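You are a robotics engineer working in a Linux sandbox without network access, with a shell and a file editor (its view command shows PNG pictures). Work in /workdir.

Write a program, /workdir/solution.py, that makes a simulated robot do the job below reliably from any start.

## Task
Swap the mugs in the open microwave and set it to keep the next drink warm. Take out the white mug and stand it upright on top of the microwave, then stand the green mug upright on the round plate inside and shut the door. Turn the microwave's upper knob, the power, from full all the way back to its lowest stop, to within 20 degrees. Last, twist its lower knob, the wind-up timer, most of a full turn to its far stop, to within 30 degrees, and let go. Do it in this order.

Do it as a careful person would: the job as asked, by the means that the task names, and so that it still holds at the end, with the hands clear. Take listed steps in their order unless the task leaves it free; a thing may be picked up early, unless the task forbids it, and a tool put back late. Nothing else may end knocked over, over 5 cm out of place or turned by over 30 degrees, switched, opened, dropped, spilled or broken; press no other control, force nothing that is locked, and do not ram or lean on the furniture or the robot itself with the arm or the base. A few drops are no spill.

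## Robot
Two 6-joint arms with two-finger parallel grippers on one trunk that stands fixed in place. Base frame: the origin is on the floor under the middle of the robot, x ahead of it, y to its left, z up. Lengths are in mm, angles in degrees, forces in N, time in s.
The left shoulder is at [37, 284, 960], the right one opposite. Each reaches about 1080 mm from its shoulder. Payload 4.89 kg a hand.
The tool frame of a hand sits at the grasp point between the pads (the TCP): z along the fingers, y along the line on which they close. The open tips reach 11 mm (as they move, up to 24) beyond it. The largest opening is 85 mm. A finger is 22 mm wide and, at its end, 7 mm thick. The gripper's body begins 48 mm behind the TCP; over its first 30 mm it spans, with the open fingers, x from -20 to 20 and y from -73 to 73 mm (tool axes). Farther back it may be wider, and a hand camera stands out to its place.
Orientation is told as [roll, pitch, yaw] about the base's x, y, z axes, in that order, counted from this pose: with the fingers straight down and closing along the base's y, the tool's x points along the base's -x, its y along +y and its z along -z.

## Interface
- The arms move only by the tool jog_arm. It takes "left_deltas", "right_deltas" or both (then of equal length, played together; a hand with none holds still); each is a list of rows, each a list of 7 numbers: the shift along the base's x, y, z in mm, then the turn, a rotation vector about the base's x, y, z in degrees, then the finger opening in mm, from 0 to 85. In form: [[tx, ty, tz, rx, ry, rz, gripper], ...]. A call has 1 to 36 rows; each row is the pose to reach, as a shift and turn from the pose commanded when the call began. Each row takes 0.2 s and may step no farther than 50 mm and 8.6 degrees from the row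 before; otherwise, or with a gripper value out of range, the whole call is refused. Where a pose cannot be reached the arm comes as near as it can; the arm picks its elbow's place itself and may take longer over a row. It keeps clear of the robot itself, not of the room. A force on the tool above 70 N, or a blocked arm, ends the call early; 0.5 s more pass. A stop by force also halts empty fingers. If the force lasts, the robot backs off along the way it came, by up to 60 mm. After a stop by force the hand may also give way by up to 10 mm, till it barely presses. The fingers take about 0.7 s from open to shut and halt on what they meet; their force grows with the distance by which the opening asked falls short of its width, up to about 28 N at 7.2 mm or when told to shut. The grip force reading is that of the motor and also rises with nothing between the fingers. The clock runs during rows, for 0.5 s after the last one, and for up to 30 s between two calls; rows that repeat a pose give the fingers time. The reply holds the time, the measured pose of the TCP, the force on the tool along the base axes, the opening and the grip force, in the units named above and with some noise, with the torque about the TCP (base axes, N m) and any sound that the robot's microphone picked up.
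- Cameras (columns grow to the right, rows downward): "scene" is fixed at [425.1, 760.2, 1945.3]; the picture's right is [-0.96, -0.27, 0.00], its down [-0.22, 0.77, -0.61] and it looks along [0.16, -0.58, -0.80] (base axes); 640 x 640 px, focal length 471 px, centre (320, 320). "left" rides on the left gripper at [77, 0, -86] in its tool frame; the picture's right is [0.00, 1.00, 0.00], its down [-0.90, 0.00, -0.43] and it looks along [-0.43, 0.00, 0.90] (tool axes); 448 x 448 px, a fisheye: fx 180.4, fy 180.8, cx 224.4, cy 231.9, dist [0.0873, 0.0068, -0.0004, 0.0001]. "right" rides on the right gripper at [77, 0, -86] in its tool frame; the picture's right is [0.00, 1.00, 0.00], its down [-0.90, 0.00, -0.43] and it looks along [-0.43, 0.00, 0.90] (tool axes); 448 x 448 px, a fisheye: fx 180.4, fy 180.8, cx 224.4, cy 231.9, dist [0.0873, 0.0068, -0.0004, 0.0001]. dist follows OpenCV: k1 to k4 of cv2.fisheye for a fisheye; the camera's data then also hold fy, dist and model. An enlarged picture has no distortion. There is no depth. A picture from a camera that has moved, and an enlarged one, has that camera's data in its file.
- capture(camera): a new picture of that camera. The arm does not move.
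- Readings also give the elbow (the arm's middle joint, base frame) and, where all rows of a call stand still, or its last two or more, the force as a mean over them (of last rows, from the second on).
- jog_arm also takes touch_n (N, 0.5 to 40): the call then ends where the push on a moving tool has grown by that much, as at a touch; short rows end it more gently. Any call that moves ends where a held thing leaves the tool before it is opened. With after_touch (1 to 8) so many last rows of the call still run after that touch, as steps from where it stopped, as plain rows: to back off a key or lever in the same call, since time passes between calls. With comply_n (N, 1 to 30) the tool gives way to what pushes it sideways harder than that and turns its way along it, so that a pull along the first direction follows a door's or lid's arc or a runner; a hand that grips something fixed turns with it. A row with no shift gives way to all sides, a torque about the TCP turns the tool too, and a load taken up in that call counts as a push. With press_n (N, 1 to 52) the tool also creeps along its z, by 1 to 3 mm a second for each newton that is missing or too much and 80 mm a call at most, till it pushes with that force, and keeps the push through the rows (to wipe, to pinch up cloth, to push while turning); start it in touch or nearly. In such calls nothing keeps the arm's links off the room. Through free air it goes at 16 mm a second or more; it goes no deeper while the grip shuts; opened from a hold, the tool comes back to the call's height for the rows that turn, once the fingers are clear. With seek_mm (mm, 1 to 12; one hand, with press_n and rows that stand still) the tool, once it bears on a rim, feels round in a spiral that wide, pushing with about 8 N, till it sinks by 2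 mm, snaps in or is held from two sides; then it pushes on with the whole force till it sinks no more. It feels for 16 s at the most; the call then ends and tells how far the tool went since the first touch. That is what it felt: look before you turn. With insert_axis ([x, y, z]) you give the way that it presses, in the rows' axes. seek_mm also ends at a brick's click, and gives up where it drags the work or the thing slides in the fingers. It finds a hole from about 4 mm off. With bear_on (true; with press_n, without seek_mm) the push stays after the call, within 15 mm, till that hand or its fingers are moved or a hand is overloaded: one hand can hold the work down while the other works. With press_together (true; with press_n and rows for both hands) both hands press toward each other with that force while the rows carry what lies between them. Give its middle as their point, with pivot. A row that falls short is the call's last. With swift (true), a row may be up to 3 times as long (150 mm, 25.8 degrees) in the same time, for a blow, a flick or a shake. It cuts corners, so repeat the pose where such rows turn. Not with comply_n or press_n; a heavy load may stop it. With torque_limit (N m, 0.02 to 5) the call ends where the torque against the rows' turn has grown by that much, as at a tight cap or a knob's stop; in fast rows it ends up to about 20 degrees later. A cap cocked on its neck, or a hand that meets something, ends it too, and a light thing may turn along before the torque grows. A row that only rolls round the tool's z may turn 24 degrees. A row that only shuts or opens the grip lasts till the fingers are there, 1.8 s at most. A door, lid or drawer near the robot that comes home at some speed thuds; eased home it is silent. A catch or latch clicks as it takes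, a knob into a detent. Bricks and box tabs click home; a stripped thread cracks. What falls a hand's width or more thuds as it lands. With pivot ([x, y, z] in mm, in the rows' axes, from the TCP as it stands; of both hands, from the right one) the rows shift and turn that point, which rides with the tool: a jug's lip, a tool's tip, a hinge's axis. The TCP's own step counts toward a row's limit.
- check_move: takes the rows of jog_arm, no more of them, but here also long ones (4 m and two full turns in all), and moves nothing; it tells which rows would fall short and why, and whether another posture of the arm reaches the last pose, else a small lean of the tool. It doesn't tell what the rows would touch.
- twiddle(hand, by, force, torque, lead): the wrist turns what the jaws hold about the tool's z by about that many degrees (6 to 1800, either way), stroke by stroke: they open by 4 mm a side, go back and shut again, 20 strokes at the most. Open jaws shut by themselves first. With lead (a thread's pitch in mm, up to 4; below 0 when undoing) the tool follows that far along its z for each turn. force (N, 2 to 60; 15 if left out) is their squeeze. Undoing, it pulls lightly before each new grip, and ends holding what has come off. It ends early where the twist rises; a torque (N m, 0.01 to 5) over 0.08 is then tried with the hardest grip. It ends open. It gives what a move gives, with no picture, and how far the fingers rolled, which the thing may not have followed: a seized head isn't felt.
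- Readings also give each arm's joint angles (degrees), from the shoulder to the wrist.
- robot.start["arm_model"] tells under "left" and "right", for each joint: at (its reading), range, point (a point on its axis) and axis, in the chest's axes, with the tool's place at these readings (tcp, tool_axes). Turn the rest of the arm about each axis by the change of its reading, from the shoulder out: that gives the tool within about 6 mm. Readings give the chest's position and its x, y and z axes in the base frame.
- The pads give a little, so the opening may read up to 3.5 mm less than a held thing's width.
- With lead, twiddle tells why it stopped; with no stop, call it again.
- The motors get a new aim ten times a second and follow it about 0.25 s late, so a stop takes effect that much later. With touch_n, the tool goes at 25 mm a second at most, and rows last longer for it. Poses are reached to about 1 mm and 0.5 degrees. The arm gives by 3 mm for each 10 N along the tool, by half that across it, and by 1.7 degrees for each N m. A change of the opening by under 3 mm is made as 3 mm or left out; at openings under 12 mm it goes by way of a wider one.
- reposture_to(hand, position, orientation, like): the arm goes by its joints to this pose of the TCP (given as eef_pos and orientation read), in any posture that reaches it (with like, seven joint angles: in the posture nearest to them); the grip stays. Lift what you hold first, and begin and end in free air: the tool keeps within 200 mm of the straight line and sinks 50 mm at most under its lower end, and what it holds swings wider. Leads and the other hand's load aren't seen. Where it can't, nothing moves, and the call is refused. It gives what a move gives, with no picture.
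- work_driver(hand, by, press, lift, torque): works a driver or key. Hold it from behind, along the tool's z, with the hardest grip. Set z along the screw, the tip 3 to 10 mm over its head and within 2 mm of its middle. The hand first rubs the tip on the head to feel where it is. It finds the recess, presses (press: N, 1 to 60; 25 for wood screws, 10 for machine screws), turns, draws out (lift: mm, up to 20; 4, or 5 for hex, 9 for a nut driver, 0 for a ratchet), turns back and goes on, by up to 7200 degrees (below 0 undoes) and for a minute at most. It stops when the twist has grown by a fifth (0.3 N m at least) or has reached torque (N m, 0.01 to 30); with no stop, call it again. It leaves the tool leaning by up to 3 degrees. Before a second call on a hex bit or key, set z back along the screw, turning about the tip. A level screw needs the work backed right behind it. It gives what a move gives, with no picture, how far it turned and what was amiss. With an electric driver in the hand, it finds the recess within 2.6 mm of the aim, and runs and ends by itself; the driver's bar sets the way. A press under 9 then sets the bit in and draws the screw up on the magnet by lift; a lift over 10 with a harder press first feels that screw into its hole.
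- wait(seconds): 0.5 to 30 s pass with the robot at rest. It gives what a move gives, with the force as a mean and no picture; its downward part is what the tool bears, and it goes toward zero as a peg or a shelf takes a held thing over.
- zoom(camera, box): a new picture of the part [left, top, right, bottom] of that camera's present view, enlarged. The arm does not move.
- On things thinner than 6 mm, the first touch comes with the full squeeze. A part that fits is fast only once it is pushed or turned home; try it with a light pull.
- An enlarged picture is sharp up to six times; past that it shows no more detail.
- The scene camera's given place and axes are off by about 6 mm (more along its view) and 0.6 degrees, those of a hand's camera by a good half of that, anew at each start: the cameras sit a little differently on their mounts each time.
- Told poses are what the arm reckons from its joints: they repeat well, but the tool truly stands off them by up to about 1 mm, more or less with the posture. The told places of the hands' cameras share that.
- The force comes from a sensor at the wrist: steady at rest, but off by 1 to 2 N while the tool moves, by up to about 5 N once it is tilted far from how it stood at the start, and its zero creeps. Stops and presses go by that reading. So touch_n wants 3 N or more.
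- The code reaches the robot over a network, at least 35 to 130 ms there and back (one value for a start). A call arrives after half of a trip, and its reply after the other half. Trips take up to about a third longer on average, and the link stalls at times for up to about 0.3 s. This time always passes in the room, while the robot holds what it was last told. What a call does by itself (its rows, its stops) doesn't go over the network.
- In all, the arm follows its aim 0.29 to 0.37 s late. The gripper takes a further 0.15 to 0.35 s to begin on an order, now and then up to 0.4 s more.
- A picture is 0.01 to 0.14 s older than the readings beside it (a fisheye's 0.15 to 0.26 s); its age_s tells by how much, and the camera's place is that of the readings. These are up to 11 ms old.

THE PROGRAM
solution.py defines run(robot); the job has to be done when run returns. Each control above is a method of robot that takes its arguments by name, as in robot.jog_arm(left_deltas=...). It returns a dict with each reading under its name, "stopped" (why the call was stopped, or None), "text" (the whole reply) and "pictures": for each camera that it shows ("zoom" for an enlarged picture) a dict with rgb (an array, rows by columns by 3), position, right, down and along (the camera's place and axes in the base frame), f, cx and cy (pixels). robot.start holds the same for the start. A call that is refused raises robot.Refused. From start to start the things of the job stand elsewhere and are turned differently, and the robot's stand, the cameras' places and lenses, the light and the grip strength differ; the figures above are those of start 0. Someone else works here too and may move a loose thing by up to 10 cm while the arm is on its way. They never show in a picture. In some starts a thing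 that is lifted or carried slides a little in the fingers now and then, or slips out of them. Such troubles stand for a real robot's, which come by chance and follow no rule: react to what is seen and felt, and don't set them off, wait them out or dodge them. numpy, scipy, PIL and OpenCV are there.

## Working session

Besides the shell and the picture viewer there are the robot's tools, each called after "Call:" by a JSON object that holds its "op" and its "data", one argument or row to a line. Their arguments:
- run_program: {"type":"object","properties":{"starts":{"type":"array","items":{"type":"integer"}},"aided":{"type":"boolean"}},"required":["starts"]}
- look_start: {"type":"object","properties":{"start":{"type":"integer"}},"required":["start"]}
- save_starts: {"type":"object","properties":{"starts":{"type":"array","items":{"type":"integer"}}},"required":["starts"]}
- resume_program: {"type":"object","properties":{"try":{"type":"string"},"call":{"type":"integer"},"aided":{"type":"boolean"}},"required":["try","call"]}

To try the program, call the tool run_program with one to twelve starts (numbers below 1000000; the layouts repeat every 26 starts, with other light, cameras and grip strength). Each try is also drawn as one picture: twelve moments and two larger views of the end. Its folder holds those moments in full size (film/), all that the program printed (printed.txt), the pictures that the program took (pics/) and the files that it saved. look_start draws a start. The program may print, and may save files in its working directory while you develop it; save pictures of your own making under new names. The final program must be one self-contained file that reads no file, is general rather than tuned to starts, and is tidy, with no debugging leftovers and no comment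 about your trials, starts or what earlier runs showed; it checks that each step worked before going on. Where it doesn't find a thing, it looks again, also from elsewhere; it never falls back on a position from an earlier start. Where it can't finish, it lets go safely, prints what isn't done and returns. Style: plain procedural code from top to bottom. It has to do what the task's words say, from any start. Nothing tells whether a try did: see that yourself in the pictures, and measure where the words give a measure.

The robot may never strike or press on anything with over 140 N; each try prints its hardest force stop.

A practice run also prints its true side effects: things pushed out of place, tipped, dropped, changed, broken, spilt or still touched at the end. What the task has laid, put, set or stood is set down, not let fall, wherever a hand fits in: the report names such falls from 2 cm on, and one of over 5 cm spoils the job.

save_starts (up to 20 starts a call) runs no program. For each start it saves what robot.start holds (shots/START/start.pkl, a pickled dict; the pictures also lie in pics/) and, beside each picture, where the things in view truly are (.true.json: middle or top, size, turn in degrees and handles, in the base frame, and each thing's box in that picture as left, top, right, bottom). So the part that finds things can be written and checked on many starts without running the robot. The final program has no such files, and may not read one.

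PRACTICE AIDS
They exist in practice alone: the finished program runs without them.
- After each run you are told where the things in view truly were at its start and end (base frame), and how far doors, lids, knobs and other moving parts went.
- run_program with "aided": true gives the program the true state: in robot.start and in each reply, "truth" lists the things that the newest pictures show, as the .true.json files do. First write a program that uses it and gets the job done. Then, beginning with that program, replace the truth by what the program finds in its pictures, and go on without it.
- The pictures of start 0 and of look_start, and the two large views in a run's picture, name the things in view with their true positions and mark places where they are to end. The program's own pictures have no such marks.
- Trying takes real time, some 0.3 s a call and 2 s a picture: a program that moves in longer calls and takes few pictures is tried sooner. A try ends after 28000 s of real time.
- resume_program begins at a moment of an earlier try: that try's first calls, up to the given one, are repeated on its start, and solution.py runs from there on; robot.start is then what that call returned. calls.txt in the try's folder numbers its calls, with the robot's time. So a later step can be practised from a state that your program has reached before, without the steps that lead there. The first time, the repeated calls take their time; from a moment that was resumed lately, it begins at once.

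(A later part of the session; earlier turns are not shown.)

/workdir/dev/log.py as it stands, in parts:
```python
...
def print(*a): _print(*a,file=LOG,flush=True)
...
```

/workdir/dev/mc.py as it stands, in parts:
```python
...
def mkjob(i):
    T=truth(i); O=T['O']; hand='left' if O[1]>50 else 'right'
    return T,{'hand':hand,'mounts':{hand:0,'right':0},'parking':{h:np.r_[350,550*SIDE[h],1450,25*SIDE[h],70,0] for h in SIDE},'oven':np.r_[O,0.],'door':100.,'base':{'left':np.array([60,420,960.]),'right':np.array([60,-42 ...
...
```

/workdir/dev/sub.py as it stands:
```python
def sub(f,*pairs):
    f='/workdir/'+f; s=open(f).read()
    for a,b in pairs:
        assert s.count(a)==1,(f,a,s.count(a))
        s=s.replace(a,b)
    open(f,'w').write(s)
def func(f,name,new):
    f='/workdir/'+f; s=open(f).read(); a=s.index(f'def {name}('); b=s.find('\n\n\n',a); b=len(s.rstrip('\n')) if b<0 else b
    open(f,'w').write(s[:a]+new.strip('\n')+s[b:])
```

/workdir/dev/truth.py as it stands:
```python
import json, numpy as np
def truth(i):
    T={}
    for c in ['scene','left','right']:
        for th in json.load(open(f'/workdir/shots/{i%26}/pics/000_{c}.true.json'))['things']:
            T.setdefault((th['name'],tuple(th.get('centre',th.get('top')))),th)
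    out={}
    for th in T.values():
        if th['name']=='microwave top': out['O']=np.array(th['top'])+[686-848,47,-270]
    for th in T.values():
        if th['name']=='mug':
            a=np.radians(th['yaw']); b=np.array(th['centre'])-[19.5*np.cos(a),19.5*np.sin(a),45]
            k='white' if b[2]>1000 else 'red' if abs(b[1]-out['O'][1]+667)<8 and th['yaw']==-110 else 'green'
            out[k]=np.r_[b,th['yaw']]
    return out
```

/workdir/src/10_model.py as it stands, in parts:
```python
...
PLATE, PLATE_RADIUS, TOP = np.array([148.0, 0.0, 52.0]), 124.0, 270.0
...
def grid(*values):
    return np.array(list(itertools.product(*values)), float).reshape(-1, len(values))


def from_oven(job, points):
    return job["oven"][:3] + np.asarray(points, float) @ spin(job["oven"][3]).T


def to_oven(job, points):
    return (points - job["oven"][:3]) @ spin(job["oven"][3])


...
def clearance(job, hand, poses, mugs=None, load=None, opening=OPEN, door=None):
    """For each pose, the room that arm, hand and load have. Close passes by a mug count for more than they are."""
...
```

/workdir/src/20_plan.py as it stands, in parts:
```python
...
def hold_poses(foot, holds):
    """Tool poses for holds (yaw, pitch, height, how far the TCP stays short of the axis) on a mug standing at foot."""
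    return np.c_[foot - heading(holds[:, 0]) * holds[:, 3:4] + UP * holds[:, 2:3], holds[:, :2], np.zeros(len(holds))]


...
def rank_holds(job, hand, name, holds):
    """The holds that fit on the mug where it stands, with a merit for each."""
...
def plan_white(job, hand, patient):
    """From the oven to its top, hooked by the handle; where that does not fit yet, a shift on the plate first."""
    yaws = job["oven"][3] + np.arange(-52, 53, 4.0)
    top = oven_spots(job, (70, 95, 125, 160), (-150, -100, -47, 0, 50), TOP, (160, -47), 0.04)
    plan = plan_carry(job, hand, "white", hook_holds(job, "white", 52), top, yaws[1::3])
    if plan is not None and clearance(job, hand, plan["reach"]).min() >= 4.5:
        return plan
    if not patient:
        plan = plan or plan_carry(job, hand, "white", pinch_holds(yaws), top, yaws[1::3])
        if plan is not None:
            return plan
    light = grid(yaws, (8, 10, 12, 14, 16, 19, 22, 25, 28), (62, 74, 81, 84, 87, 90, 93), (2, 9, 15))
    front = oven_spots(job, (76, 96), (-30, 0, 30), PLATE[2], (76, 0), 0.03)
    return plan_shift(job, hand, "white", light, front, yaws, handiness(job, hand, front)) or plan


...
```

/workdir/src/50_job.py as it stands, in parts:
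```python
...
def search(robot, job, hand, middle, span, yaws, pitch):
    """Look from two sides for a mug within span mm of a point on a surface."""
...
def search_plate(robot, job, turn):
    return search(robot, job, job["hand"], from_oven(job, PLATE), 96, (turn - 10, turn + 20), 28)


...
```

```bash
cd /workdir; export OMP_NUM_THREADS=1 OPENBLAS_NUM_THREADS=1
cat > /tmp/k.py <<'E'
import sys; sys.argv=['x']; exec(open('/workdir/dev/mc.py').read().split("if __name__")[0])
print([(to_oven(mkjob(i)[1],truth(i)['white'][:3])[:2].round().astype(int).tolist()) for i in range(26)])
print([(to_oven(mkjob(i)[1],truth(i)['green'][:3])[:2].round().astype(int).tolist()) for i in range(26)])
for i,m in ((18,(228,5,-141)),(2,(150,-84,190)),(20,(229,18,-57)),(11,(203,-57,1)),(16,(215,-42,-109))):
    T,job=mkjob(i); job['mugs']={'white':np.r_[from_oven(job,[m[0],m[1],52]),m[2]]}; hand=job['hand']
    H=grid(np.arange(-52,53,2),(0,2,4,6,8,10,12,14,16,19),(56,62,68,74,81,84,87,90,93),(2,9,15,20))
    h,me=rank_holds(job,hand,'white',H); print(i,hand,len(h),h[np.argsort(-me)[:6]].astype(int).tolist())
    P=hold_poses(job['mugs']['white'][:3],H); c=clearance(job,hand,P,mugs={}); k=c.argmax(); print('  best room',H[k],c[k].round(1),(c>2).sum(), np.unique(H[c>2,0]),np.unique(H[c>2,1]),np.unique(H[c>2,2]))
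E
python /tmp/k.py
```

```text
[[119, -4], [174, 50], [190, -52], [120, -24], [110, 20], [160, -55], [70, 6], [131, 35], [95, -36], [140, -34], [88, -10], [190, -30], [180, 37], [171, -32], [151, 99], [190, -56], [195, -15], [134, -60], [148, 23], [74, 43], [145, 49], [128, 15], [150, 76], [95, -48], [200, 2], [138, 64]]
[[143, -549], [205, -405], [222, -434], [266, -474], [18, -399], [215, -355], [100, -489], [255, -537], [356, -482], [103, -386], [110, -442], [338, -532], [179, -346], [309, -484], [190, -321], [110, -389], [339, -499], [251, -450], [199, -519], [199, -473], [113, -406], [35, -488], [202, -368], [67, -408], [157, -382], [27, -421]]
18 left 0 []
  best room [14. 16. 81. 20.] 2.0 0 [] [] []
2 left 96 [[-10, 19, 87, 15], [-10, 19, 84, 15], [-10, 19, 90, 15], [-10, 19, 87, 20], [-10, 19, 84, 20], [-10, 19, 87, 9]]
  best room [-10.  19.  62.  20.] 3.3 178 [-10.  -8.] [ 4.  6.  8. 10. 12. 14. 16. 19.] [56. 62. 68. 74. 81. 84. 87. 90. 93.]
20 left 0 []
  best room [16. 19. 68. 20.] 1.0 0 [] [] []
11 right 0 []
  best room [-24.  19.  68.  20.] -1.2 0 [] [] []
16 left 13 [[4, 14, 90, 9], [4, 14, 93, 9], [4, 14, 93, 15], [6, 14, 93, 15], [6, 14, 93, 20], [4, 14, 93, 20]]
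  best room [ 4. 16. 81. 20.] 8.9 71 [ 2.  4.  6.  8. 10.] [12. 14. 16. 19.] [68. 74. 81. 84. 87. 90. 93.]
```

```bash
cd /workdir; export OMP_NUM_THREADS=1 OPENBLAS_NUM_THREADS=1; python - <<'E'
exec(open('dev/sub.py').read())
sub('src/20_plan.py',('''    light = grid(yaws, (8, 10,''','''    light = grid(np.arange(yaws[0], yaws[-1], 2), (8, 10,'''))
sub('src/50_job.py',('from_oven(job, PLATE), 96,','from_oven(job, PLATE), 105,'))
E
(for s in 80 120 70; do python dev/mc.py white $s $((s+1)); done; python dev/mc.py white 0 10) > /tmp/o1 & python dev/mc.py white 10 26 > /tmp/o2; wait; cat /tmp/o1 /tmp/o2; python dev/build.py dev/log.py
```

```text
80 2 white [686. 247.] [150. -84. 190.] OK shiftl3 shiftl11 shiftl11 hookl11 4s
120 16 white [686. 247.] [ 215.  -42. -109.] FAIL NONE NONE NONE NONE NONE NONE NONE NONE 6s
70 18 white [536. 297.] [ 228.    5. -141.] FAIL NONE NONE NONE NONE NONE NONE NONE NONE 2s
0 0 white [686. 247.] [119.  -4.  36.] OK shiftl10 shiftl9 shiftl11 hookl11 6s
1 1 white [686. 447.] [174.  50.   5.] OK shiftl7 shiftl11 hookl5 4s
2 2 white [686. 247.] [190. -52. 180.] OK shiftl11 shiftl11 shiftl5 hookl5 4s
3 3 white [686. 247.] [120. -24. -89.] OK hookl5 2s
4 4 white [536. 297.] [ 110.   20. -172.] OK shiftl11 shiftl8 hookl5 4s
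5 5 white [ 586. -253.] [ 160.  -55. -147.] OK shiftr10 hookr11 2s
6 6 white [686. 447.] [70.  6. 18.] OK shiftl9 shiftl9 hookl11 5s
7 7 white [736. 497.] [131.  35. -17.] OK shiftl9 hookl5 2s
8 8 white [536. 297.] [ 95. -36. -81.] OK hookl5 10s
9 9 white [686. 247.] [140. -34. -43.] OK shiftl11 hookl5 3s
10 10 white [486. 347.] [ 88. -10.  34.] OK shiftl9 shiftl9 hookl11 5s
11 11 white [ 635. -103.] [190. -30.  32.] OK shiftr5 hookr5 3s
12 12 white [ 635. -103.] [ 180.   37. -156.] OK shiftr9 hookr11 2s
13 13 white [686. 247.] [171. -32. 171.] OK shiftl11 shiftl9 hookl5 3s
14 14 white [686. 247.] [151.  99. -93.] OK shiftl11 shiftl11 hookl11 3s
15 15 white [686. 247.] [190. -56. 103.] OK shiftl7 hookl11 2s
16 16 white [686. 247.] [195. -15. -89.] OK shiftl6 hookl11 2s
17 17 white [686. 247.] [134. -60.  87.] OK shiftl7 hookl11 6s
18 18 white [536. 297.] [ 148.   23. -138.] OK shiftl11 shiftl11 shiftl10 hookl11 6s
19 19 white [686. 247.] [ 74.  43. -78.] OK hookl11 1s
20 20 white [536. 297.] [145.  49. -23.] OK shiftl9 hookl5 5s
21 21 white [686. 247.] [128.  15. 116.] OK hookl5 2s
22 22 white [736. 397.] [150.  76. -11.] OK shiftl7 hookl5 3s
23 23 white [686. 247.] [ 95. -48.  -4.] OK shiftl11 shiftl9 shiftl11 hookl5 6s
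24 24 white [686. 447.] [200.   2. -88.] OK shiftl11 hookl11 3s
25 25 white [586. 347.] [ 138.   64. -131.] OK shiftl11 shiftl8 hookl11 3s
```

Call:
{"op": "run_program", "data": {
  "starts": [28,32,33,34,36,38,40,41,42,44,48,50],
  "aided": true
}}

```text
start 28: the program ran to its end; ended at 531 s after 274 calls; force stops 0; side effects: none; picture: runs/024_start28/film.png
truly, at the start (base frame, mm): mug middle [856.0, 195.0, 1077.0], turned 180.0 degrees; microwave top top [848.0, 200.0, 1250.0], turned -90.0 degrees; mug middle [894.0, -201.0, 1025.0], turned -136.0 degrees; microwave plate top [834.0, 247.0, 1032.0], turned -90.0 degrees; microwave door middle [482.0, 444.0, 1121.0], turned to 100.0 degrees (shut 0.0, open 100.0); microwave power dial middle [640.0, 26.0, 1174.0], turned to 180.0 degrees (shut 0.0, open 180.0); microwave timer dial middle [640.0, 26.0, 1077.0], turned to 0.0 degrees (shut 0.0, open 300.0)
truly, at the end (base frame, mm): mug middle [778.0, 219.0, 1295.0], turned 102.0 degrees; mug middle [830.0, 269.0, 1077.0], turned 133.0 degrees; microwave door middle [668.0, 256.0, 1121.0], turned to 0.0 degrees (shut 0.0, open 100.0); microwave power dial middle [640.0, 26.0, 1174.0], turned to 0.0 degrees (shut 0.0, open 180.0); microwave timer dial middle [640.0, 26.0, 1077.0], turned to 297.9 degrees (shut 0.0, open 300.0)
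truly, parts that move: microwave door turns from 0 (shut) to 100 (open) degrees: 100 at the start, -0 to 100 on the way, 0 at the end; microwave power dial turns from 0 (shut) to 180 (open) degrees: 180 at the start, -0 to 180 on the way, 0 at the end; microwave timer dial turns from 0 (shut) to 300 (open) degrees: 0 at the start, 0 to 300 on the way, 297.9 at the end; microwave turntable turns from 0 (shut) to 90 (open) degrees: -0 at the start, -0.1 to 1446.3 on the way, 1446.3 at the end; radio volume knob turns from 0 (shut) to 270 (open) degrees: 0 at the start, 0 to 0 on the way, 0 at the end; radio tuning knob turns from 0 (shut) to 270 (open) degrees: 0 at the start, 0 to 0 on the way, 0 at the end

start 32: the program ran to its end; ended at 500 s after 248 calls; force stops 0; side effects: none; picture: runs/024_start32/film.png
truly, at the start (base frame, mm): mug middle [775.0, 459.0, 1077.0], turned 18.0 degrees; microwave top top [848.0, 400.0, 1250.0], turned -90.0 degrees; mug middle [805.0, -37.0, 1025.0], turned 14.0 degrees; microwave door middle [482.0, 644.0, 1121.0], turned to 100.0 degrees (shut 0.0, open 100.0); microwave power dial middle [640.0, 226.0, 1174.0], turned to 180.0 degrees (shut 0.0, open 180.0); microwave timer dial middle [640.0, 226.0, 1077.0], turned to 0.0 degrees (shut 0.0, open 300.0); bread roll middle [773.0, -410.0, 1007.0]; mug middle [824.0, -237.0, 1025.0], turned -110.0 degrees
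truly, at the end (base frame, mm): mug middle [784.0, 382.0, 1295.0], turned -85.0 degrees; mug middle [857.0, 441.0, 1077.0], turned -48.0 degrees; microwave plate top [834.0, 447.0, 1032.0], turned 121.0 degrees; microwave door middle [668.0, 456.0, 1121.0], turned to 0.0 degrees (shut 0.0, open 100.0); microwave power dial middle [640.0, 226.0, 1174.0], turned to 0.0 degrees (shut 0.0, open 180.0); microwave timer dial middle [640.0, 226.0, 1077.0], turned to 298.0 degrees (shut 0.0, open 300.0)
truly, parts that move: microwave door turns from 0 (shut) to 100 (open) degrees: 100 at the start, -0 to 100 on the way, 0 at the end; microwave power dial turns from 0 (shut) to 180 (open) degrees: 180 at the start, -0 to 180 on the way, 0 at the end; microwave timer dial turns from 0 (shut) to 300 (open) degrees: 0 at the start, 0 to 300 on the way, 298 at the end; microwave turntable turns from 0 (shut) to 90 (open) degrees: -0 at the start, -0 to 1484.2 on the way, 1484.2 at the end; radio volume knob turns from 0 (shut) to 270 (open) degrees: 0 at the start, 0 to 0 on the way, 0 at the end; radio tuning knob turns from 0 (shut) to 270 (open) degrees: 0 at the start, 0 to 0 on the way, 0 at the end

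start 33: the program ran to its end; ended at 249 s after 145 calls; force stops 0; side effects: tea mug is still touched; picture: runs/024_start33/film.png
truly, at the start (base frame, mm): mug middle [886.0, 526.0, 1077.0], turned -17.0 degrees; microwave top top [898.0, 450.0, 1250.0], turned -90.0 degrees; mug middle [972.0, -36.0, 1025.0], turned 167.0 degrees; microwave plate top [884.0, 497.0, 1032.0], turned -90.0 degrees; microwave door middle [532.0, 694.0, 1121.0], turned to 100.0 degrees (shut 0.0, open 100.0); microwave power dial middle [690.0, 276.0, 1174.0], turned to 180.0 degrees (shut 0.0, open 180.0); microwave timer dial middle [690.0, 276.0, 1077.0], turned to 0.0 degrees (shut 0.0, open 300.0); bread roll middle [823.0, -360.0, 1007.0]; mug middle [874.0, -187.0, 1025.0], turned -110.0 degrees
truly, at the end (base frame, mm): mug middle [833.0, 431.0, 1295.0], turned -85.0 degrees; mug middle [973.0, -36.0, 1025.0], turned 166.0 degrees; microwave plate top [884.0, 497.0, 1032.0], turned -89.0 degrees; microwave door middle [532.0, 694.0, 1121.0], turned to 100.0 degrees (shut 0.0, open 100.0); microwave power dial middle [690.0, 276.0, 1174.0], turned to 180.0 degrees (shut 0.0, open 180.0); microwave timer dial middle [690.0, 276.0, 1077.0], turned to 0.0 degrees (shut 0.0, open 300.0); radio volume knob middle [1161.0, -72.0, 1036.0], turned to 0.0 degrees (shut 0.0, open 270.0); mug middle [874.0, -187.0, 1025.0], turned -110.0 degrees; radio tuning knob middle [1161.0, -119.0, 1036.0], turned to 0.0 degrees (shut 0.0, open 270.0); radio middle [1212.0, -20.0, 1076.0], turned -90.0 degrees; tea towel middle [1100.0, -358.0, 983.0], its own corners [[933.0, -244.0, 981.0], [935.0, -249.0, 983.0], [942.0, -248.0, 984.0], [946.0, -248.0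, 986.0]], 26% lying open; bowl middle [1190.0, -40.0, 1448.0], turned 180.0 degrees
truly, parts that move: microwave door turns from 0 (shut) to 100 (open) degrees: 100 at the start, 100 to 100 on the way, 100 at the end; microwave power dial turns from 0 (shut) to 180 (open) degrees: 180 at the start, 180 to 180 on the way, 180 at the end; microwave timer dial turns from 0 (shut) to 300 (open) degrees: 0 at the start, 0 to 0 on the way, 0 at the end; microwave turntable turns from 0 (shut) to 90 (open) degrees: -0 at the start, -0 to 0.7 on the way, 0.7 at the end; radio volume knob turns from 0 (shut) to 270 (open) degrees: 0 at the start, 0 to 0 on the way, 0 at the end; radio tuning knob turns from 0 (shut) to 270 (open) degrees: 0 at the start, 0 to 0 on the way, 0 at the end
Stopped: the green mug finds no footing and stays in the hand. Not done: stand the green mug on the plate, shut the door, turn the power down, wind up

start 34: the program ran to its end; ended at 440 s after 199 calls; force stops 0; side effects: none; picture: runs/024_start34/film.png
truly, at the start (base frame, mm): mug middle [634.0, 242.0, 1077.0], turned -81.0 degrees; microwave top top [698.0, 250.0, 1250.0], turned -90.0 degrees; mug middle [897.0, -204.0, 1025.0], turned -74.0 degrees; microwave plate top [684.0, 297.0, 1032.0], turned -90.0 degrees; microwave door middle [333.0, 494.0, 1121.0], turned to 100.0 degrees (shut 0.0, open 100.0); microwave power dial middle [490.0, 76.0, 1174.0], turned to 180.0 degrees (shut 0.0, open 180.0); microwave timer dial middle [490.0, 76.0, 1077.0], turned to 0.0 degrees (shut 0.0, open 300.0)
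truly, at the end (base frame, mm): mug middle [610.0, 234.0, 1295.0], turned -76.0 degrees; microwave top top [698.0, 250.0, 1250.0], turned -90.0 degrees; mug middle [695.0, 312.0, 1077.0], turned 95.0 degrees; microwave door middle [518.0, 306.0, 1121.0], turned to 0.0 degrees (shut 0.0, open 100.0); microwave power dial middle [490.0, 76.0, 1174.0], turned to 0.0 degrees (shut 0.0, open 180.0); microwave timer dial middle [490.0, 76.0, 1077.0], turned to 297.9 degrees (shut 0.0, open 300.0)
truly, parts that move: microwave door turns from 0 (shut) to 100 (open) degrees: 100 at the start, -0 to 100 on the way, 0 at the end; microwave power dial turns from 0 (shut) to 180 (open) degrees: 180 at the start, -0 to 180 on the way, 0 at the end; microwave timer dial turns from 0 (shut) to 300 (open) degrees: 0 at the start, 0 to 300 on the way, 297.9 at the end; microwave turntable turns from 0 (shut) to 90 (open) degrees: 0 at the start, -0.5 to 1412.2 on the way, 1412.2 at the end; radio volume knob turns from 0 (shut) to 270 (open) degrees: 0 at the start, 0 to 0 on the way, 0 at the end; radio tuning knob turns from 0 (shut) to 270 (open) degrees: 0 at the start, 0 to 0 on the way, 0 at the end

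start 36: the program ran to its end; ended at 571 s after 278 calls; force stops 0; side effects: none; picture: runs/024_start36/film.png
truly, at the start (base frame, mm): mug middle [590.0, 348.0, 1077.0], turned 34.0 degrees; microwave top top [648.0, 300.0, 1250.0], turned -90.0 degrees; mug middle [612.0, -83.0, 1025.0], turned 37.0 degrees; microwave plate top [634.0, 348.0, 1032.0], turned -90.0 degrees; microwave door middle [282.0, 544.0, 1121.0], turned to 100.0 degrees (shut 0.0, open 100.0); microwave power dial middle [440.0, 127.0, 1174.0], turned to 180.0 degrees (shut 0.0, open 180.0); microwave timer dial middle [440.0, 127.0, 1077.0], turned to 0.0 degrees (shut 0.0, open 300.0); mug middle [624.0, -337.0, 1025.0], turned -110.0 degrees; bread roll middle [573.0, -510.0, 1007.0]; radio tuning knob middle [911.0, -269.0, 1036.0], turned to 0.0 degrees (shut 0.0, open 270.0); radio volume knob middle [911.0, -222.0, 1036.0], turned to 0.0 degrees (shut 0.0, open 270.0)
truly, at the end (base frame, mm): mug middle [582.0, 283.0, 1295.0], turned -84.0 degrees; mug middle [647.0, 369.0, 1077.0], turned 29.0 degrees; microwave door middle [468.0, 356.0, 1121.0], turned to 0.0 degrees (shut 0.0, open 100.0); microwave power dial middle [440.0, 127.0, 1174.0], turned to 0.0 degrees (shut 0.0, open 180.0); microwave timer dial middle [440.0, 127.0, 1077.0], turned to 297.7 degrees (shut 0.0, open 300.0)
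truly, parts that move: microwave door turns from 0 (shut) to 100 (open) degrees: 100 at the start, -0 to 100 on the way, 0 at the end; microwave power dial turns from 0 (shut) to 180 (open) degrees: 180 at the start, -0 to 180 on the way, 0 at the end; microwave timer dial turns from 0 (shut) to 300 (open) degrees: 0 at the start, 0 to 300 on the way, 297.7 at the end; radio tuning knob turns from 0 (shut) to 270 (open) degrees: 0 at the start, 0 to 0 on the way, 0 at the end; radio volume knob turns from 0 (shut) to 270 (open) degrees: 0 at the start, 0 to 0 on the way, 0 at the end; microwave turntable turns from 0 (shut) to 90 (open) degrees: -0 at the start, -0.5 to 1464.8 on the way, 1464.8 at the end
!! 356.2 ['the left upper arm leant on something, up to 5 N']

start 38: the program ran to its end; ended at 183 s after 118 calls; force stops 0; side effects: none; picture: runs/024_start38/film.png
truly, at the start (base frame, mm): mug middle [797.0, -74.0, 1077.0], turned -156.0 degrees; microwave top top [797.0, -150.0, 1250.0], turned -90.0 degrees; mug middle [833.0, -451.0, 1025.0], turned -5.0 degrees; microwave plate top [783.0, -103.0, 1032.0], turned -90.0 degrees; microwave door middle [432.0, 94.0, 1121.0], turned to 100.0 degrees (shut 0.0, open 100.0); microwave power dial middle [590.0, -324.0, 1174.0], turned to 180.0 degrees (shut 0.0, open 180.0); microwave timer dial middle [590.0, -324.0, 1077.0], turned to 0.0 degrees (shut 0.0, open 300.0)
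truly, at the end (base frame, mm): mug middle [797.0, -74.0, 1077.0], turned -156.0 degrees; microwave top top [797.0, -150.0, 1250.0], turned -90.0 degrees; mug middle [833.0, -451.0, 1025.0], turned -5.0 degrees; microwave plate top [783.0, -103.0, 1032.0], turned -90.0 degrees; microwave door middle [432.0, 94.0, 1121.0], turned to 100.0 degrees (shut 0.0, open 100.0); microwave power dial middle [590.0, -324.0, 1174.0], turned to 180.0 degrees (shut 0.0, open 180.0); microwave timer dial middle [590.0, -324.0, 1077.0], turned to 0.0 degrees (shut 0.0, open 300.0)
truly, parts that move: microwave door turns from 0 (shut) to 100 (open) degrees: 100 at the start, 100 to 100 on the way, 100 at the end; microwave power dial turns from 0 (shut) to 180 (open) degrees: 180 at the start, 180 to 180 on the way, 180 at the end; microwave timer dial turns from 0 (shut) to 300 (open) degrees: 0 at the start, 0 to 0 on the way, 0 at the end; microwave turntable turns from 0 (shut) to 90 (open) degrees: 0 at the start, 0 to 0 on the way, 0 at the end
Stopped: the white mug cannot be brought to its place. Not done: stand the white mug on top, stand the green mug on the plate, shut the door, turn the

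start 40: the program ran to its end; ended at 519 s after 251 calls; force stops 0; side effects: none; picture: runs/024_start40/film.png
truly, at the start (base frame, mm): mug middle [836.0, 327.0, 1077.0], turned -93.0 degrees; microwave top top [848.0, 200.0, 1250.0], turned -90.0 degrees; mug middle [861.0, -87.0, 1025.0], turned -139.0 degrees; microwave plate top [834.0, 247.0, 1032.0], turned -90.0 degrees; microwave door middle [482.0, 444.0, 1121.0], turned to 100.0 degrees (shut 0.0, open 100.0); microwave power dial middle [640.0, 26.0, 1174.0], turned to 180.0 degrees (shut 0.0, open 180.0); microwave timer dial middle [640.0, 26.0, 1077.0], turned to 0.0 degrees (shut 0.0, open 300.0)
truly, at the end (base frame, mm): mug middle [752.0, 179.0, 1295.0], turned -83.0 degrees; microwave top top [848.0, 200.0, 1250.0], turned -90.0 degrees; mug middle [853.0, 267.0, 1077.0], turned 22.0 degrees; microwave plate top [834.0, 247.0, 1032.0], turned 178.0 degrees; microwave door middle [668.0, 256.0, 1121.0], turned to 0.0 degrees (shut 0.0, open 100.0); microwave power dial middle [640.0, 26.0, 1174.0], turned to 0.0 degrees (shut 0.0, open 180.0); microwave timer dial middle [640.0, 26.0, 1077.0], turned to 297.8 degrees (shut 0.0, open 300.0)
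truly, parts that move: microwave door turns from 0 (shut) to 100 (open) degrees: 100 at the start, -0 to 100 on the way, 0 at the end; microwave power dial turns from 0 (shut) to 180 (open) degrees: 180 at the start, 0 to 180 on the way, 0 at the end; microwave timer dial turns from 0 (shut) to 300 (open) degrees: 0 at the start, 0 to 299.9 on the way, 297.8 at the end; microwave turntable turns from 0 (shut) to 90 (open) degrees: 0 at the start, -1.1 to 1489.2 on the way, 1489.2 at the end; radio volume knob turns from 0 (shut) to 270 (open) degrees: 0 at the start, 0 to 0 on the way, 0 at the end; radio tuning knob turns from 0 (shut) to 270 (open) degrees: 0 at the start, 0 to 0 on the way, 0 at the end

start 41: the program ran to its end; ended at 473 s after 226 calls; force stops 0; side effects: none; picture: runs/024_start41/film.png
truly, at the start (base frame, mm): mug middle [872.0, 210.0, 1077.0], turned 103.0 degrees; microwave top top [848.0, 200.0, 1250.0], turned -90.0 degrees; mug middle [815.0, -140.0, 1025.0], turned 5.0 degrees; microwave plate top [834.0, 247.0, 1032.0], turned -90.0 degrees; microwave door middle [482.0, 444.0, 1121.0], turned to 100.0 degrees (shut 0.0, open 100.0); microwave power dial middle [640.0, 26.0, 1174.0], turned to 180.0 degrees (shut 0.0, open 180.0); microwave timer dial middle [640.0, 26.0, 1077.0], turned to 0.0 degrees (shut 0.0, open 300.0)
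truly, at the end (base frame, mm): mug middle [750.0, 219.0, 1295.0], turned 107.0 degrees; mug middle [852.0, 264.0, 1077.0], turned 10.0 degrees; microwave door middle [668.0, 256.0, 1121.0], turned to 0.0 degrees (shut 0.0, open 100.0); microwave power dial middle [640.0, 26.0, 1174.0], turned to 0.0 degrees (shut 0.0, open 180.0); microwave timer dial middle [640.0, 26.0, 1077.0], turned to 297.8 degrees (shut 0.0, open 300.0)
truly, parts that move: microwave door turns from 0 (shut) to 100 (open) degrees: 100 at the start, -0 to 100 on the way, 0 at the end; microwave power dial turns from 0 (shut) to 180 (open) degrees: 180 at the start, -0 to 180 on the way, 0 at the end; microwave timer dial turns from 0 (shut) to 300 (open) degrees: 0 at the start, 0 to 300 on the way, 297.8 at the end; microwave turntable turns from 0 (shut) to 90 (open) degrees: 0 at the start, 0 to 1495.4 on the way, 1495.4 at the end; radio volume knob turns from 0 (shut) to 270 (open) degrees: 0 at the start, 0 to 0 on the way, 0 at the end; radio tuning knob turns from 0 (shut) to 270 (open) degrees: 0 at the start, 0 to 0 on the way, 0 at the end

start 42: the program ran to its end; ended at 503 s after 253 calls; force stops 0; side effects: none; picture: runs/024_start42/film.png
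truly, at the start (base frame, mm): mug middle [881.0, 213.0, 1077.0], turned -89.0 degrees; microwave top top [848.0, 200.0, 1250.0], turned -90.0 degrees; mug middle [1006.0, -248.0, 1025.0], turned 167.0 degrees; microwave plate top [834.0, 247.0, 1032.0], turned -90.0 degrees; microwave door middle [482.0, 444.0, 1121.0], turned to 100.0 degrees (shut 0.0, open 100.0); microwave power dial middle [640.0, 26.0, 1174.0], turned to 180.0 degrees (shut 0.0, open 180.0); microwave timer dial middle [640.0, 26.0, 1077.0], turned to 0.0 degrees (shut 0.0, open 300.0)
truly, at the end (base frame, mm): mug middle [749.0, 177.0, 1295.0], turned -93.0 degrees; microwave top top [848.0, 200.0, 1250.0], turned -90.0 degrees; mug middle [859.0, 254.0, 1077.0], turned -9.0 degrees; microwave door middle [668.0, 256.0, 1121.0], turned to 0.0 degrees (shut 0.0, open 100.0); microwave power dial middle [640.0, 26.0, 1174.0], turned to 0.0 degrees (shut 0.0, open 180.0); microwave timer dial middle [640.0, 26.0, 1077.0], turned to 297.9 degrees (shut 0.0, open 300.0)
truly, parts that move: microwave door turns from 0 (shut) to 100 (open) degrees: 100 at the start, -0 to 100 on the way, 0 at the end; microwave power dial turns from 0 (shut) to 180 (open) degrees: 180 at the start, -0 to 180 on the way, 0 at the end; microwave timer dial turns from 0 (shut) to 300 (open) degrees: 0 at the start, 0 to 299.9 on the way, 297.9 at the end; microwave turntable turns from 0 (shut) to 90 (open) degrees: -0 at the start, -0 to 1466.3 on the way, 1466.3 at the end; radio volume knob turns from 0 (shut) to 270 (open) degrees: 0 at the start, 0 to 0 on the way, 0 at the end; radio tuning knob turns from 0 (shut) to 270 (open) degrees: 0 at the start, 0 to 0 on the way, 0 at the end
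240s left !! take_hold [6] roll 0 [  14.6 -429.5   44.4] F [3.6, 2.3, -1.7] w 85.2 stopped in row 9 (left hand): the force on the too

start 44: the program ran to its end; ended at 549 s after 271 calls; force stops 0; side effects: none; picture: runs/024_start44/film.png
truly, at the start (base frame, mm): mug middle [670.0, 307.0, 1077.0], turned -138.0 degrees; microwave top top [698.0, 250.0, 1250.0], turned -90.0 degrees; mug middle [718.0, -231.0, 1025.0], turned -152.0 degrees; microwave plate top [684.0, 297.0, 1032.0], turned -90.0 degrees; microwave door middle [333.0, 494.0, 1121.0], turned to 100.0 degrees (shut 0.0, open 100.0); microwave power dial middle [490.0, 76.0, 1174.0], turned to 180.0 degrees (shut 0.0, open 180.0); microwave timer dial middle [490.0, 76.0, 1077.0], turned to 0.0 degrees (shut 0.0, open 300.0)
truly, at the end (base frame, mm): mug middle [608.0, 231.0, 1295.0], turned -85.0 degrees; microwave top top [698.0, 250.0, 1250.0], turned -90.0 degrees; mug middle [698.0, 314.0, 1077.0], turned 88.0 degrees; microwave door middle [518.0, 306.0, 1121.0], turned to 0.0 degrees (shut 0.0, open 100.0); microwave power dial middle [490.0, 76.0, 1174.0], turned to 0.0 degrees (shut 0.0, open 180.0); microwave timer dial middle [490.0, 76.0, 1077.0], turned to 297.8 degrees (shut 0.0, open 300.0)
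truly, parts that move: microwave door turns from 0 (shut) to 100 (open) degrees: 100 at the start, -0 to 100 on the way, 0 at the end; microwave power dial turns from 0 (shut) to 180 (open) degrees: 180 at the start, -0 to 180 on the way, 0 at the end; microwave timer dial turns from 0 (shut) to 300 (open) degrees: 0 at the start, 0 to 300 on the way, 297.8 at the end; microwave turntable turns from 0 (shut) to 90 (open) degrees: 0 at the start, -0.2 to 1405.1 on the way, 1405.1 at the end; radio volume knob turns from 0 (shut) to 270 (open) degrees: 0 at the start, 0 to 0 on the way, 0 at the end; radio tuning knob turns from 0 (shut) to 270 (open) degrees: 0 at the start, 0 to 0 on the way, 0 at the end

start 48: the program ran to its end; ended at 594 s after 311 calls; force stops 0; side effects: none; picture: runs/024_start48/film.png
truly, at the start (base frame, mm): mug middle [905.0, 469.0, 1077.0], turned -11.0 degrees; microwave top top [898.0, 350.0, 1250.0], turned -90.0 degrees; mug middle [951.0, 15.0, 1025.0], turned -47.0 degrees; microwave plate top [884.0, 398.0, 1032.0], turned -90.0 degrees; microwave door middle [532.0, 594.0, 1121.0], turned to 100.0 degrees (shut 0.0, open 100.0); microwave power dial middle [690.0, 176.0, 1174.0], turned to 180.0 degrees (shut 0.0, open 180.0); microwave timer dial middle [690.0, 176.0, 1077.0], turned to 0.0 degrees (shut 0.0, open 300.0); bread roll middle [823.0, -460.0, 1007.0]; mug middle [874.0, -287.0, 1025.0], turned -110.0 degrees
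truly, at the end (base frame, mm): mug middle [815.0, 334.0, 1295.0], turned -60.0 degrees; mug middle [886.0, 417.0, 1077.0], turned 118.0 degrees; microwave door middle [718.0, 406.0, 1121.0], turned to 0.0 degrees (shut 0.0, open 100.0); microwave power dial middle [690.0, 176.0, 1174.0], turned to 0.0 degrees (shut 0.0, open 180.0); microwave timer dial middle [690.0, 176.0, 1077.0], turned to 297.7 degrees (shut 0.0, open 300.0)
truly, parts that move: microwave door turns from 0 (shut) to 100 (open) degrees: 100 at the start, -0 to 100 on the way, 0 at the end; microwave power dial turns from 0 (shut) to 180 (open) degrees: 180 at the start, -0 to 180 on the way, 0 at the end; microwave timer dial turns from 0 (shut) to 300 (open) degrees: 0 at the start, 0 to 299.9 on the way, 297.7 at the end; microwave turntable turns from 0 (shut) to 90 (open) degrees: -0 at the start, -0.2 to 1381.1 on the way, 1381.1 at the end; radio volume knob turns from 0 (shut) to 270 (open) degrees: 0 at the start, 0 to 0 on the way, 0 at the end; radio tuning knob turns from 0 (shut) to 270 (open) degrees: 0 at the start, 0 to 0 on the way, 0 at the end
238s right !! take_hold [6] roll 0 [ 198.7 -369.5   62.5] F [-1.7, 1.2, -2.4] w 85.1 stopped in row 10 (right hand): the force on the t 
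328s left !! take_hold [6] roll 0 [  29.2 -429.5   44.6] F [-1.9, 5.5, 1.9] w 85.1 stopped in row 9 (left hand): the force on the too

start 50: the program ran to its end; ended at 515 s after 252 calls; force stops 0; side effects: none; picture: runs/024_start50/film.png
truly, at the start (base frame, mm): mug middle [887.0, 430.0, 1077.0], turned -88.0 degrees; microwave top top [848.0, 400.0, 1250.0], turned -90.0 degrees; mug middle [859.0, 76.0, 1025.0], turned 33.0 degrees; microwave plate top [834.0, 447.0, 1032.0], turned -90.0 degrees; microwave door middle [482.0, 644.0, 1121.0], turned to 100.0 degrees (shut 0.0, open 100.0); microwave power dial middle [640.0, 226.0, 1174.0], turned to 180.0 degrees (shut 0.0, open 180.0); microwave timer dial middle [640.0, 226.0, 1077.0], turned to 0.0 degrees (shut 0.0, open 300.0); bread roll middle [773.0, -410.0, 1007.0]; mug middle [824.0, -237.0, 1025.0], turned -110.0 degrees
truly, at the end (base frame, mm): mug middle [757.0, 383.0, 1295.0], turned -86.0 degrees; mug middle [856.0, 458.0, 1077.0], turned -4.0 degrees; microwave door middle [668.0, 456.0, 1121.0], turned to 0.0 degrees (shut 0.0, open 100.0); microwave power dial middle [640.0, 226.0, 1174.0], turned to 0.0 degrees (shut 0.0, open 180.0); microwave timer dial middle [640.0, 226.0, 1077.0], turned to 298.0 degrees (shut 0.0, open 300.0)
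truly, parts that move: microwave door turns from 0 (shut) to 100 (open) degrees: 100 at the start, -0 to 100 on the way, 0 at the end; microwave power dial turns from 0 (shut) to 180 (open) degrees: 180 at the start, 0 to 180 on the way, 0 at the end; microwave timer dial turns from 0 (shut) to 300 (open) degrees: 0 at the start, 0 to 300 on the way, 298 at the end; microwave turntable turns from 0 (shut) to 90 (open) degrees: -0 at the start, -0 to 1528.6 on the way, 1528.6 at the end; radio volume knob turns from 0 (shut) to 270 (open) degrees: 0 at the start, 0 to 0 on the way, 0 at the end; radio tuning knob turns from 0 (shut) to 270 (open) degrees: 0 at the start, 0 to 0 on the way, 0 at the end
249s left !! take_hold [6] roll 0 [  28.1 -390.6   44.4] F [-0.9, -1.0, 0.2] w 85.3 stopped in row 9 (left hand): the force on the too
```

```bash
cd /workdir; echo 33; tail -22 runs/024_start33/log.txt | cut -c1-165; echo 38; head -12 runs/024_start38/log.txt | cut -c1-165;  echo 36; grep -B4 -A3 '!!' runs/024_start36/log.txt | cut -c1-165; for r in 42 48 50; do echo $r; grep -B2 -A4 '!!' runs/024_start$r/log.txt | cut -c1-165; done
```

```text
33
  clutter [[26, -932, 170, -804], [94, -712, 198, -624], [170, -976, 418, -724]]
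plan ('right', [10.0, 50.0, 70.0, 1.0], [30.0, -390.0, 0.0], 256, 9) 0s
  look 0.51 [ 0.5  0.  -0.2]  err [-0.3 -0.4  0.2] 0 tilt 0.0
182s right hold True [ 250.9 -539.    70.3] F [1.8, 1.5, 0.7] w 77.5  
     mug rel [  2.3  -0.6 -70.7] handle 156 tilt 0.0
201s right set_down [5] roll 0 [  30.  -390.8   70.7] F [1.4, 4.0, -4.1] w 77.5 stopped in row 36 (right hand): the force on the t 
204s right set_down [5] roll 0 [  30.1 -390.6   70.5] F [0.0, 3.1, -4.1] w 77.5 stopped in row 3 (right hand): the force on the to 
206s right set_down [5] roll 0 [  29.8 -390.7   70.7] F [-0.3, 3.8, -3.6] w 77.5 stopped in row 3 (right hand): the force on the to 
209s right set_down [5] roll 0 [  30.  -391.6   70.6] F [1.0, 4.0, -4.0] w 77.5 stopped in row 3 (right hand): the force on the to 
212s right set_down [5] roll 0 [  30.3 -391.2   70.3] F [1.2, 4.2, -4.3] w 77.5 stopped in row 3 (right hand): the force on the to 
214s right set_down [5] roll 0 [  30.1 -391.2   70.4] F [1.0, 3.3, -4.2] w 77.5 stopped in row 3 (right hand): the force on the to 
216s right down False [  30.  -390.8   70.6] F [0.1, 4.5, -2.2] w 77.5  
     mug rel [  2.6  -0.6 -71. ] handle 157 tilt 0.0
233s right set_down [5] roll 0 [ 250.2 -538.8   70.8] F [1.3, -0.1, -1.7] w 77.5 stopped in row 36 (right hand): the force on the t 
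236s right set_down [5] roll 0 [ 250.5 -538.8   70.8] F [1.5, -0.1, -0.8] w 77.5 stopped in row 4 (right hand): the force on the to 
239s right set_down [5] roll 0 [ 250.7 -538.6   70.9] F [1.6, 0.2, -1.0] w 77.5 stopped in row 3 (right hand): the force on the to 
242s right set_down [5] roll 0 [ 251.  -538.2   70.8] F [1.3, -0.2, -0.8] w 77.5 stopped in row 3 (right hand): the force on the to 
244s right set_down [5] roll 0 [ 251.  -538.    70.8] F [2.0, 0.4, -0.1] w 77.5 stopped in row 3 (right hand): the force on the to 
247s right set_down [5] roll 0 [ 250.8 -538.6   70.5] F [1.1, 0.2, -1.0] w 77.5 stopped in row 3 (right hand): the force on the to 
249s right down False [ 250.7 -538.2   70.8] F [1.7, 1.2, 0.1] w 77.5  
     mug rel [  2.6  -0.5 -71.2] handle 156 tilt 0.0
Stopped: the green mug finds no footing and stays in the hand. Not done: stand the green mug on the plate, shut the door, turn the power down, wind up the timer.
38
rough [ 643.5 -101.4  968.2    0.4] err [  8.5   1.6 -11.8   0.4]
fit 0.96 [ 636.7 -103.4  979.4   -0.2] err [ 1.7 -0.4 -0.6 -0.2] {'right': array([-0. , -1.5, -2.2, -0.2, -0.1,  0.4])}
41s find 0.62 [176.5  36.1  52.8] -158 err [-1.5 -1.8 -0.6] -2 tilt 0.0
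plan None 4s
54s find 0.60 [177.1  36.4  52.9] -158 err [-0.9 -1.5 -0.6] -2 tilt 0.0
plan None 4s
66s find 0.62 [177.   36.2  52.7] -158 err [-1.1 -1.7 -0.6] -2 tilt 0.0
plan None 4s
78s find 0.61 [176.7  36.1  52.9] -158 err [-1.3 -1.8 -0.6] -2 tilt 0.0
plan None 4s
90s find 0.64 [176.5  36.4  52.9] -158 err [-1.5 -1.5 -0.6] -2 tilt 0.0
plan None 3s
36
     mug rel [  1.   -1.5 -42.1] handle 94 tilt 0.0
333s left release [6] roll 0 [132.4  -0.4  95. ] F [3.5, 1.5, 0.1] w 85.3 stopped in row 2 (left hand): the force on the too 
342s find 0.61 [134.7   0.9  53.1] 100 err [ 1.5  2.3 -1.8] -4 tilt 0.0
swing left 84.0
!! 356.2 ['the left upper arm leant on something, up to 5 N']
swing right 8.0
431s left shut_door [40] roll 0 [ -58.6 -130.9  267.1] F [-9.6, 1.8, 0.5] w 0.0  ['heard: click']
437s left shut_door [4] roll 0 [ -58.8 -131.5  267.5] F [2.5, 1.2, 0.2] w 0.0 stopped in row 21 (left hand): the force on the to 
42
plan ('left', [-1.0, 26.0, 44.0, 1.0], [133.0, -0.0, 52.0], 113, 9) 1s
  look 0.41 [-2.9  0.2 -0.1]  err [-1.9  1.8  0.2] 0 tilt 0.0
240s left !! take_hold [6] roll 0 [  14.6 -429.5   44.4] F [3.6, 2.3, -1.7] w 85.2 stopped in row 9 (left hand): the force on the too 
240s left hold False [  14.6 -429.5   44.4] F [3.6, 2.3, -1.7] w 85.2 stopped in row 9 (left hand): the force on the too 
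     mug rel [  0.4  -1.4 -44.7] handle 98 tilt 0.0
269s find 0.56 [  16.5 -429.9    2.4] 98 err [1.5 1.  0.3] 0 tilt 0.0
  clutter [[26, -932, 174, -804], [94, -716, 202, -624], [174, -976, 418, -724]]
48
plan ('right', [10.0, 40.0, 62.0, 1.0], [30.0, -430.0, 0.0], -76, 10) 0s
  look 0.55 [-3.8  1.1  0.7]  err [-1.6 -0.2  0.4] 0 tilt 0.0
238s right !! take_hold [6] roll 0 [ 198.7 -369.5   62.5] F [-1.7, 1.2, -2.4] w 85.1 stopped in row 10 (right hand): the force on the t 
238s right hold False [ 198.7 -369.5   62.5] F [-1.7, 1.2, -2.4] w 85.1 stopped in row 10 (right hand): the force on the t 
     mug rel [ -0.    1.1 -62.2] handle -57 tilt 0.0
259s find 0.48 [ 200.6 -369.4    1.1] -46 err [ 2.  -0.9 -0.3] 0 tilt 0.0
  clutter [[22, -932, 166, -808], [90, -720, 198, -624], [170, -984, 418, -728]]
--
plan ('left', [20.0, 26.0, 44.0, 1.0], [133.0, 0.0, 52.0], -78, 9) 1s
  look 0.44 [-1.7  0.5  1. ]  err [-0.5 -1.4  0.7] 0 tilt 0.0
328s left !! take_hold [6] roll 0 [  29.2 -429.5   44.6] F [-1.9, 5.5, 1.9] w 85.1 stopped in row 9 (left hand): the force on the too 
328s left hold False [  29.2 -429.5   44.6] F [-1.9, 5.5, 1.9] w 85.1 stopped in row 9 (left hand): the force on the too 
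     mug rel [  1.4   0.9 -44.3] handle -97 tilt 0.0
358s find 0.53 [  31.3 -429.7    1.5] -78 err [ 1.1 -1.5 -0.3] -1 tilt 0.0
  clutter [[22, -932, 170, -808], [90, -716, 198, -624], [170, -980, 418, -728]]
50
plan ('left', [-11.0, 26.0, 44.0, 1.0], [133.0, 0.0, 52.0], 99, 9) 1s
  look 0.42 [-2.4  1.2  0.5]  err [-1.1  3.2  0.3] 0 tilt 0.0
249s left !! take_hold [6] roll 0 [  28.1 -390.6   44.4] F [-0.9, -1.0, 0.2] w 85.3 stopped in row 9 (left hand): the force on the too 
249s left hold False [  28.1 -390.6   44.4] F [-0.9, -1.0, 0.2] w 85.3 stopped in row 9 (left hand): the force on the too 
     mug rel [  1.6  -1.1 -44.2] handle 94 tilt 0.0
278s find 0.60 [  30.4 -390.3   -0.1] 82 err [ 0.9  1.6 -0.2] -0 tilt 0.0
  clutter [[26, -932, 170, -804], [94, -716, 202, -624], [174, -972, 418, -728]]
```

```bash
cd /workdir; grep -h "GONE\|None" runs/024_*/log.txt | cut -c1-120 | sort | uniq -c | head -30; echo; grep -h " find " runs/024_*/log.txt | python -c "
import sys,re,numpy as np
R=[]
for l in sys.stdin:
    m=re.search(r'find (\S+) \[(.*?)\] (\S+) err \[(.*?)\] (\S+)',l)
    if m:
        r=[float(m[1]),*map(float,m[4].split()),float(m[5])]; R.append(r)
        if r[0]<0.4 or max(map(abs,r[1:4]))>3.5 or abs(r[4])>4: print(l.strip())
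R=np.array(R); print(len(R),R.mean(0).round(1),R.std(0).round(2))
"; grep -h "^fit" runs/024_*/log.txt | sed 's/{.*//' ; grep -h "  look" runs/024_*/log.txt | sort | head -5
```

```text
      1   look 0.61 [-28.5 -27.    1.4] GONE err [-0.3 -0.8  0.7] 0 tilt 0.0
      3 plan None 3s
      9 plan None 4s

40s find 0.55 [71.2  5.7 53.1] -10 err [ 2.  -0.7  0.8] -28 tilt 0.0
40s find 0.66 [90.1 -9.2 53.4] -15 err [ 2.5  2.1 -2. ] -49 tilt 0.0
76s find 0.61 [75.2  1.2 53.7] -10 err [ 1.8  1.3 -2. ] -18 tilt 0.0
41s find 0.51 [191.  -54.7  51.9] 98 err [-0.3  0.8  0.2] -6 tilt 0.0
175s find 0.65 [ 111.7 -388.1    1.9] 15 err [1.  1.1 0.9] 10 tilt 0.0
39s find 0.54 [195.7 -14.7  52.2] -81 err [ 2.8  0.7 -0.1] 8 tilt 0.0
89 [ 0.6  0.4 -0.2 -0.2 -1.2] [0.06 1.31 1.31 0.72 6.58]
fit 0.96 [687.3 246.9 980.2  -0.3] err [ 1.3 -0.1  0.2 -0.3] 
fit 0.96 [687.5 246.7 980.8  -0.2] err [ 1.5 -0.3  0.8 -0.2] 
fit 0.96 [687.3 447.  980.8  -0.4] err [ 1.3 -0.   0.8 -0.4] 
fit 0.98 [686.9 447.2 980.8  -0.4] err [ 0.9  0.2  0.8 -0.4] 
fit 0.96 [737.2 497.4 980.5  -0.1] err [ 1.2  0.4  0.5 -0.1] 
fit 0.97 [737.7 497.1 980.4   0.1] err [1.7 0.1 0.4 0.1] 
fit 0.93 [535.6 299.1 979.6   0.1] err [-0.4  2.1 -0.4  0.1] 
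fit 0.95 [537.2 299.2 980.1   0.2] err [1.2 2.2 0.1 0.2] 
fit 0.94 [486.3 348.7 978.   -0.2] err [ 0.3  1.7 -2.  -0.2] 
fit 0.89 [487.5 349.2 978.2  -0.3] err [ 1.5  2.2 -1.8 -0.3] 
fit 0.96 [ 636.7 -103.4  979.4   -0.2] err [ 1.7 -0.4 -0.6 -0.2] 
fit 0.98 [685.1 248.4 979.9  -0. ] err [-0.9  1.4 -0.1 -0. ] 
fit 0.97 [686.3 248.5 980.2  -0.1] err [ 0.3  1.5  0.2 -0.1] 
fit 0.96 [685.4 247.4 980.2  -0.2] err [-0.6  0.4  0.2 -0.2] 
fit 0.97 [686.1 247.8 980.9  -0.2] err [ 0.1  0.8  0.9 -0.2] 
fit 0.95 [687.7 248.  979.9  -0. ] err [ 1.7  1.  -0.1 -0. ] 
fit 0.96 [687.3 247.5 980.3   0. ] err [1.3 0.5 0.3 0. ] 
fit 0.92 [537.  296.5 979.9   0.1] err [ 1.  -0.5 -0.1  0.1] 
fit 0.95 [536.4 297.1 979.7  -0.1] err [ 0.4  0.1 -0.3 -0.1] 
fit 0.95 [736.  396.9 979.3  -0. ] err [-0.  -0.1 -0.7 -0. ] 
fit 0.98 [738.1 397.1 979.7   0.2] err [ 2.1  0.1 -0.3  0.2] 
fit 0.99 [686.5 449.2 980.   -0.2] err [ 0.5  2.2 -0.  -0.2] 
fit 0.98 [687.7 448.5 979.8   0.1] err [ 1.7  1.5 -0.2  0.1] 
  look 0.31 [-4.8 -0.9 -1. ]  err [-5.8 -0.2 -0.7] 0 tilt 0.0
  look 0.35 [-1.4  0.3  2.2]  err [0.  0.2 2.4] 0 tilt 0.0
  look 0.37 [-5.6 -0.8  1.7]  err [-2.7  0.5  1.6] 0 tilt 0.0
  look 0.39 [-4.8  0.5 -1.5]  err [-4.2 -1.2 -1.7] 0 tilt 0.0
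  look 0.39 [-5.1 -0.4 -0.8]  err [-5.   0.4 -0.9] 0 tilt 0.0
```

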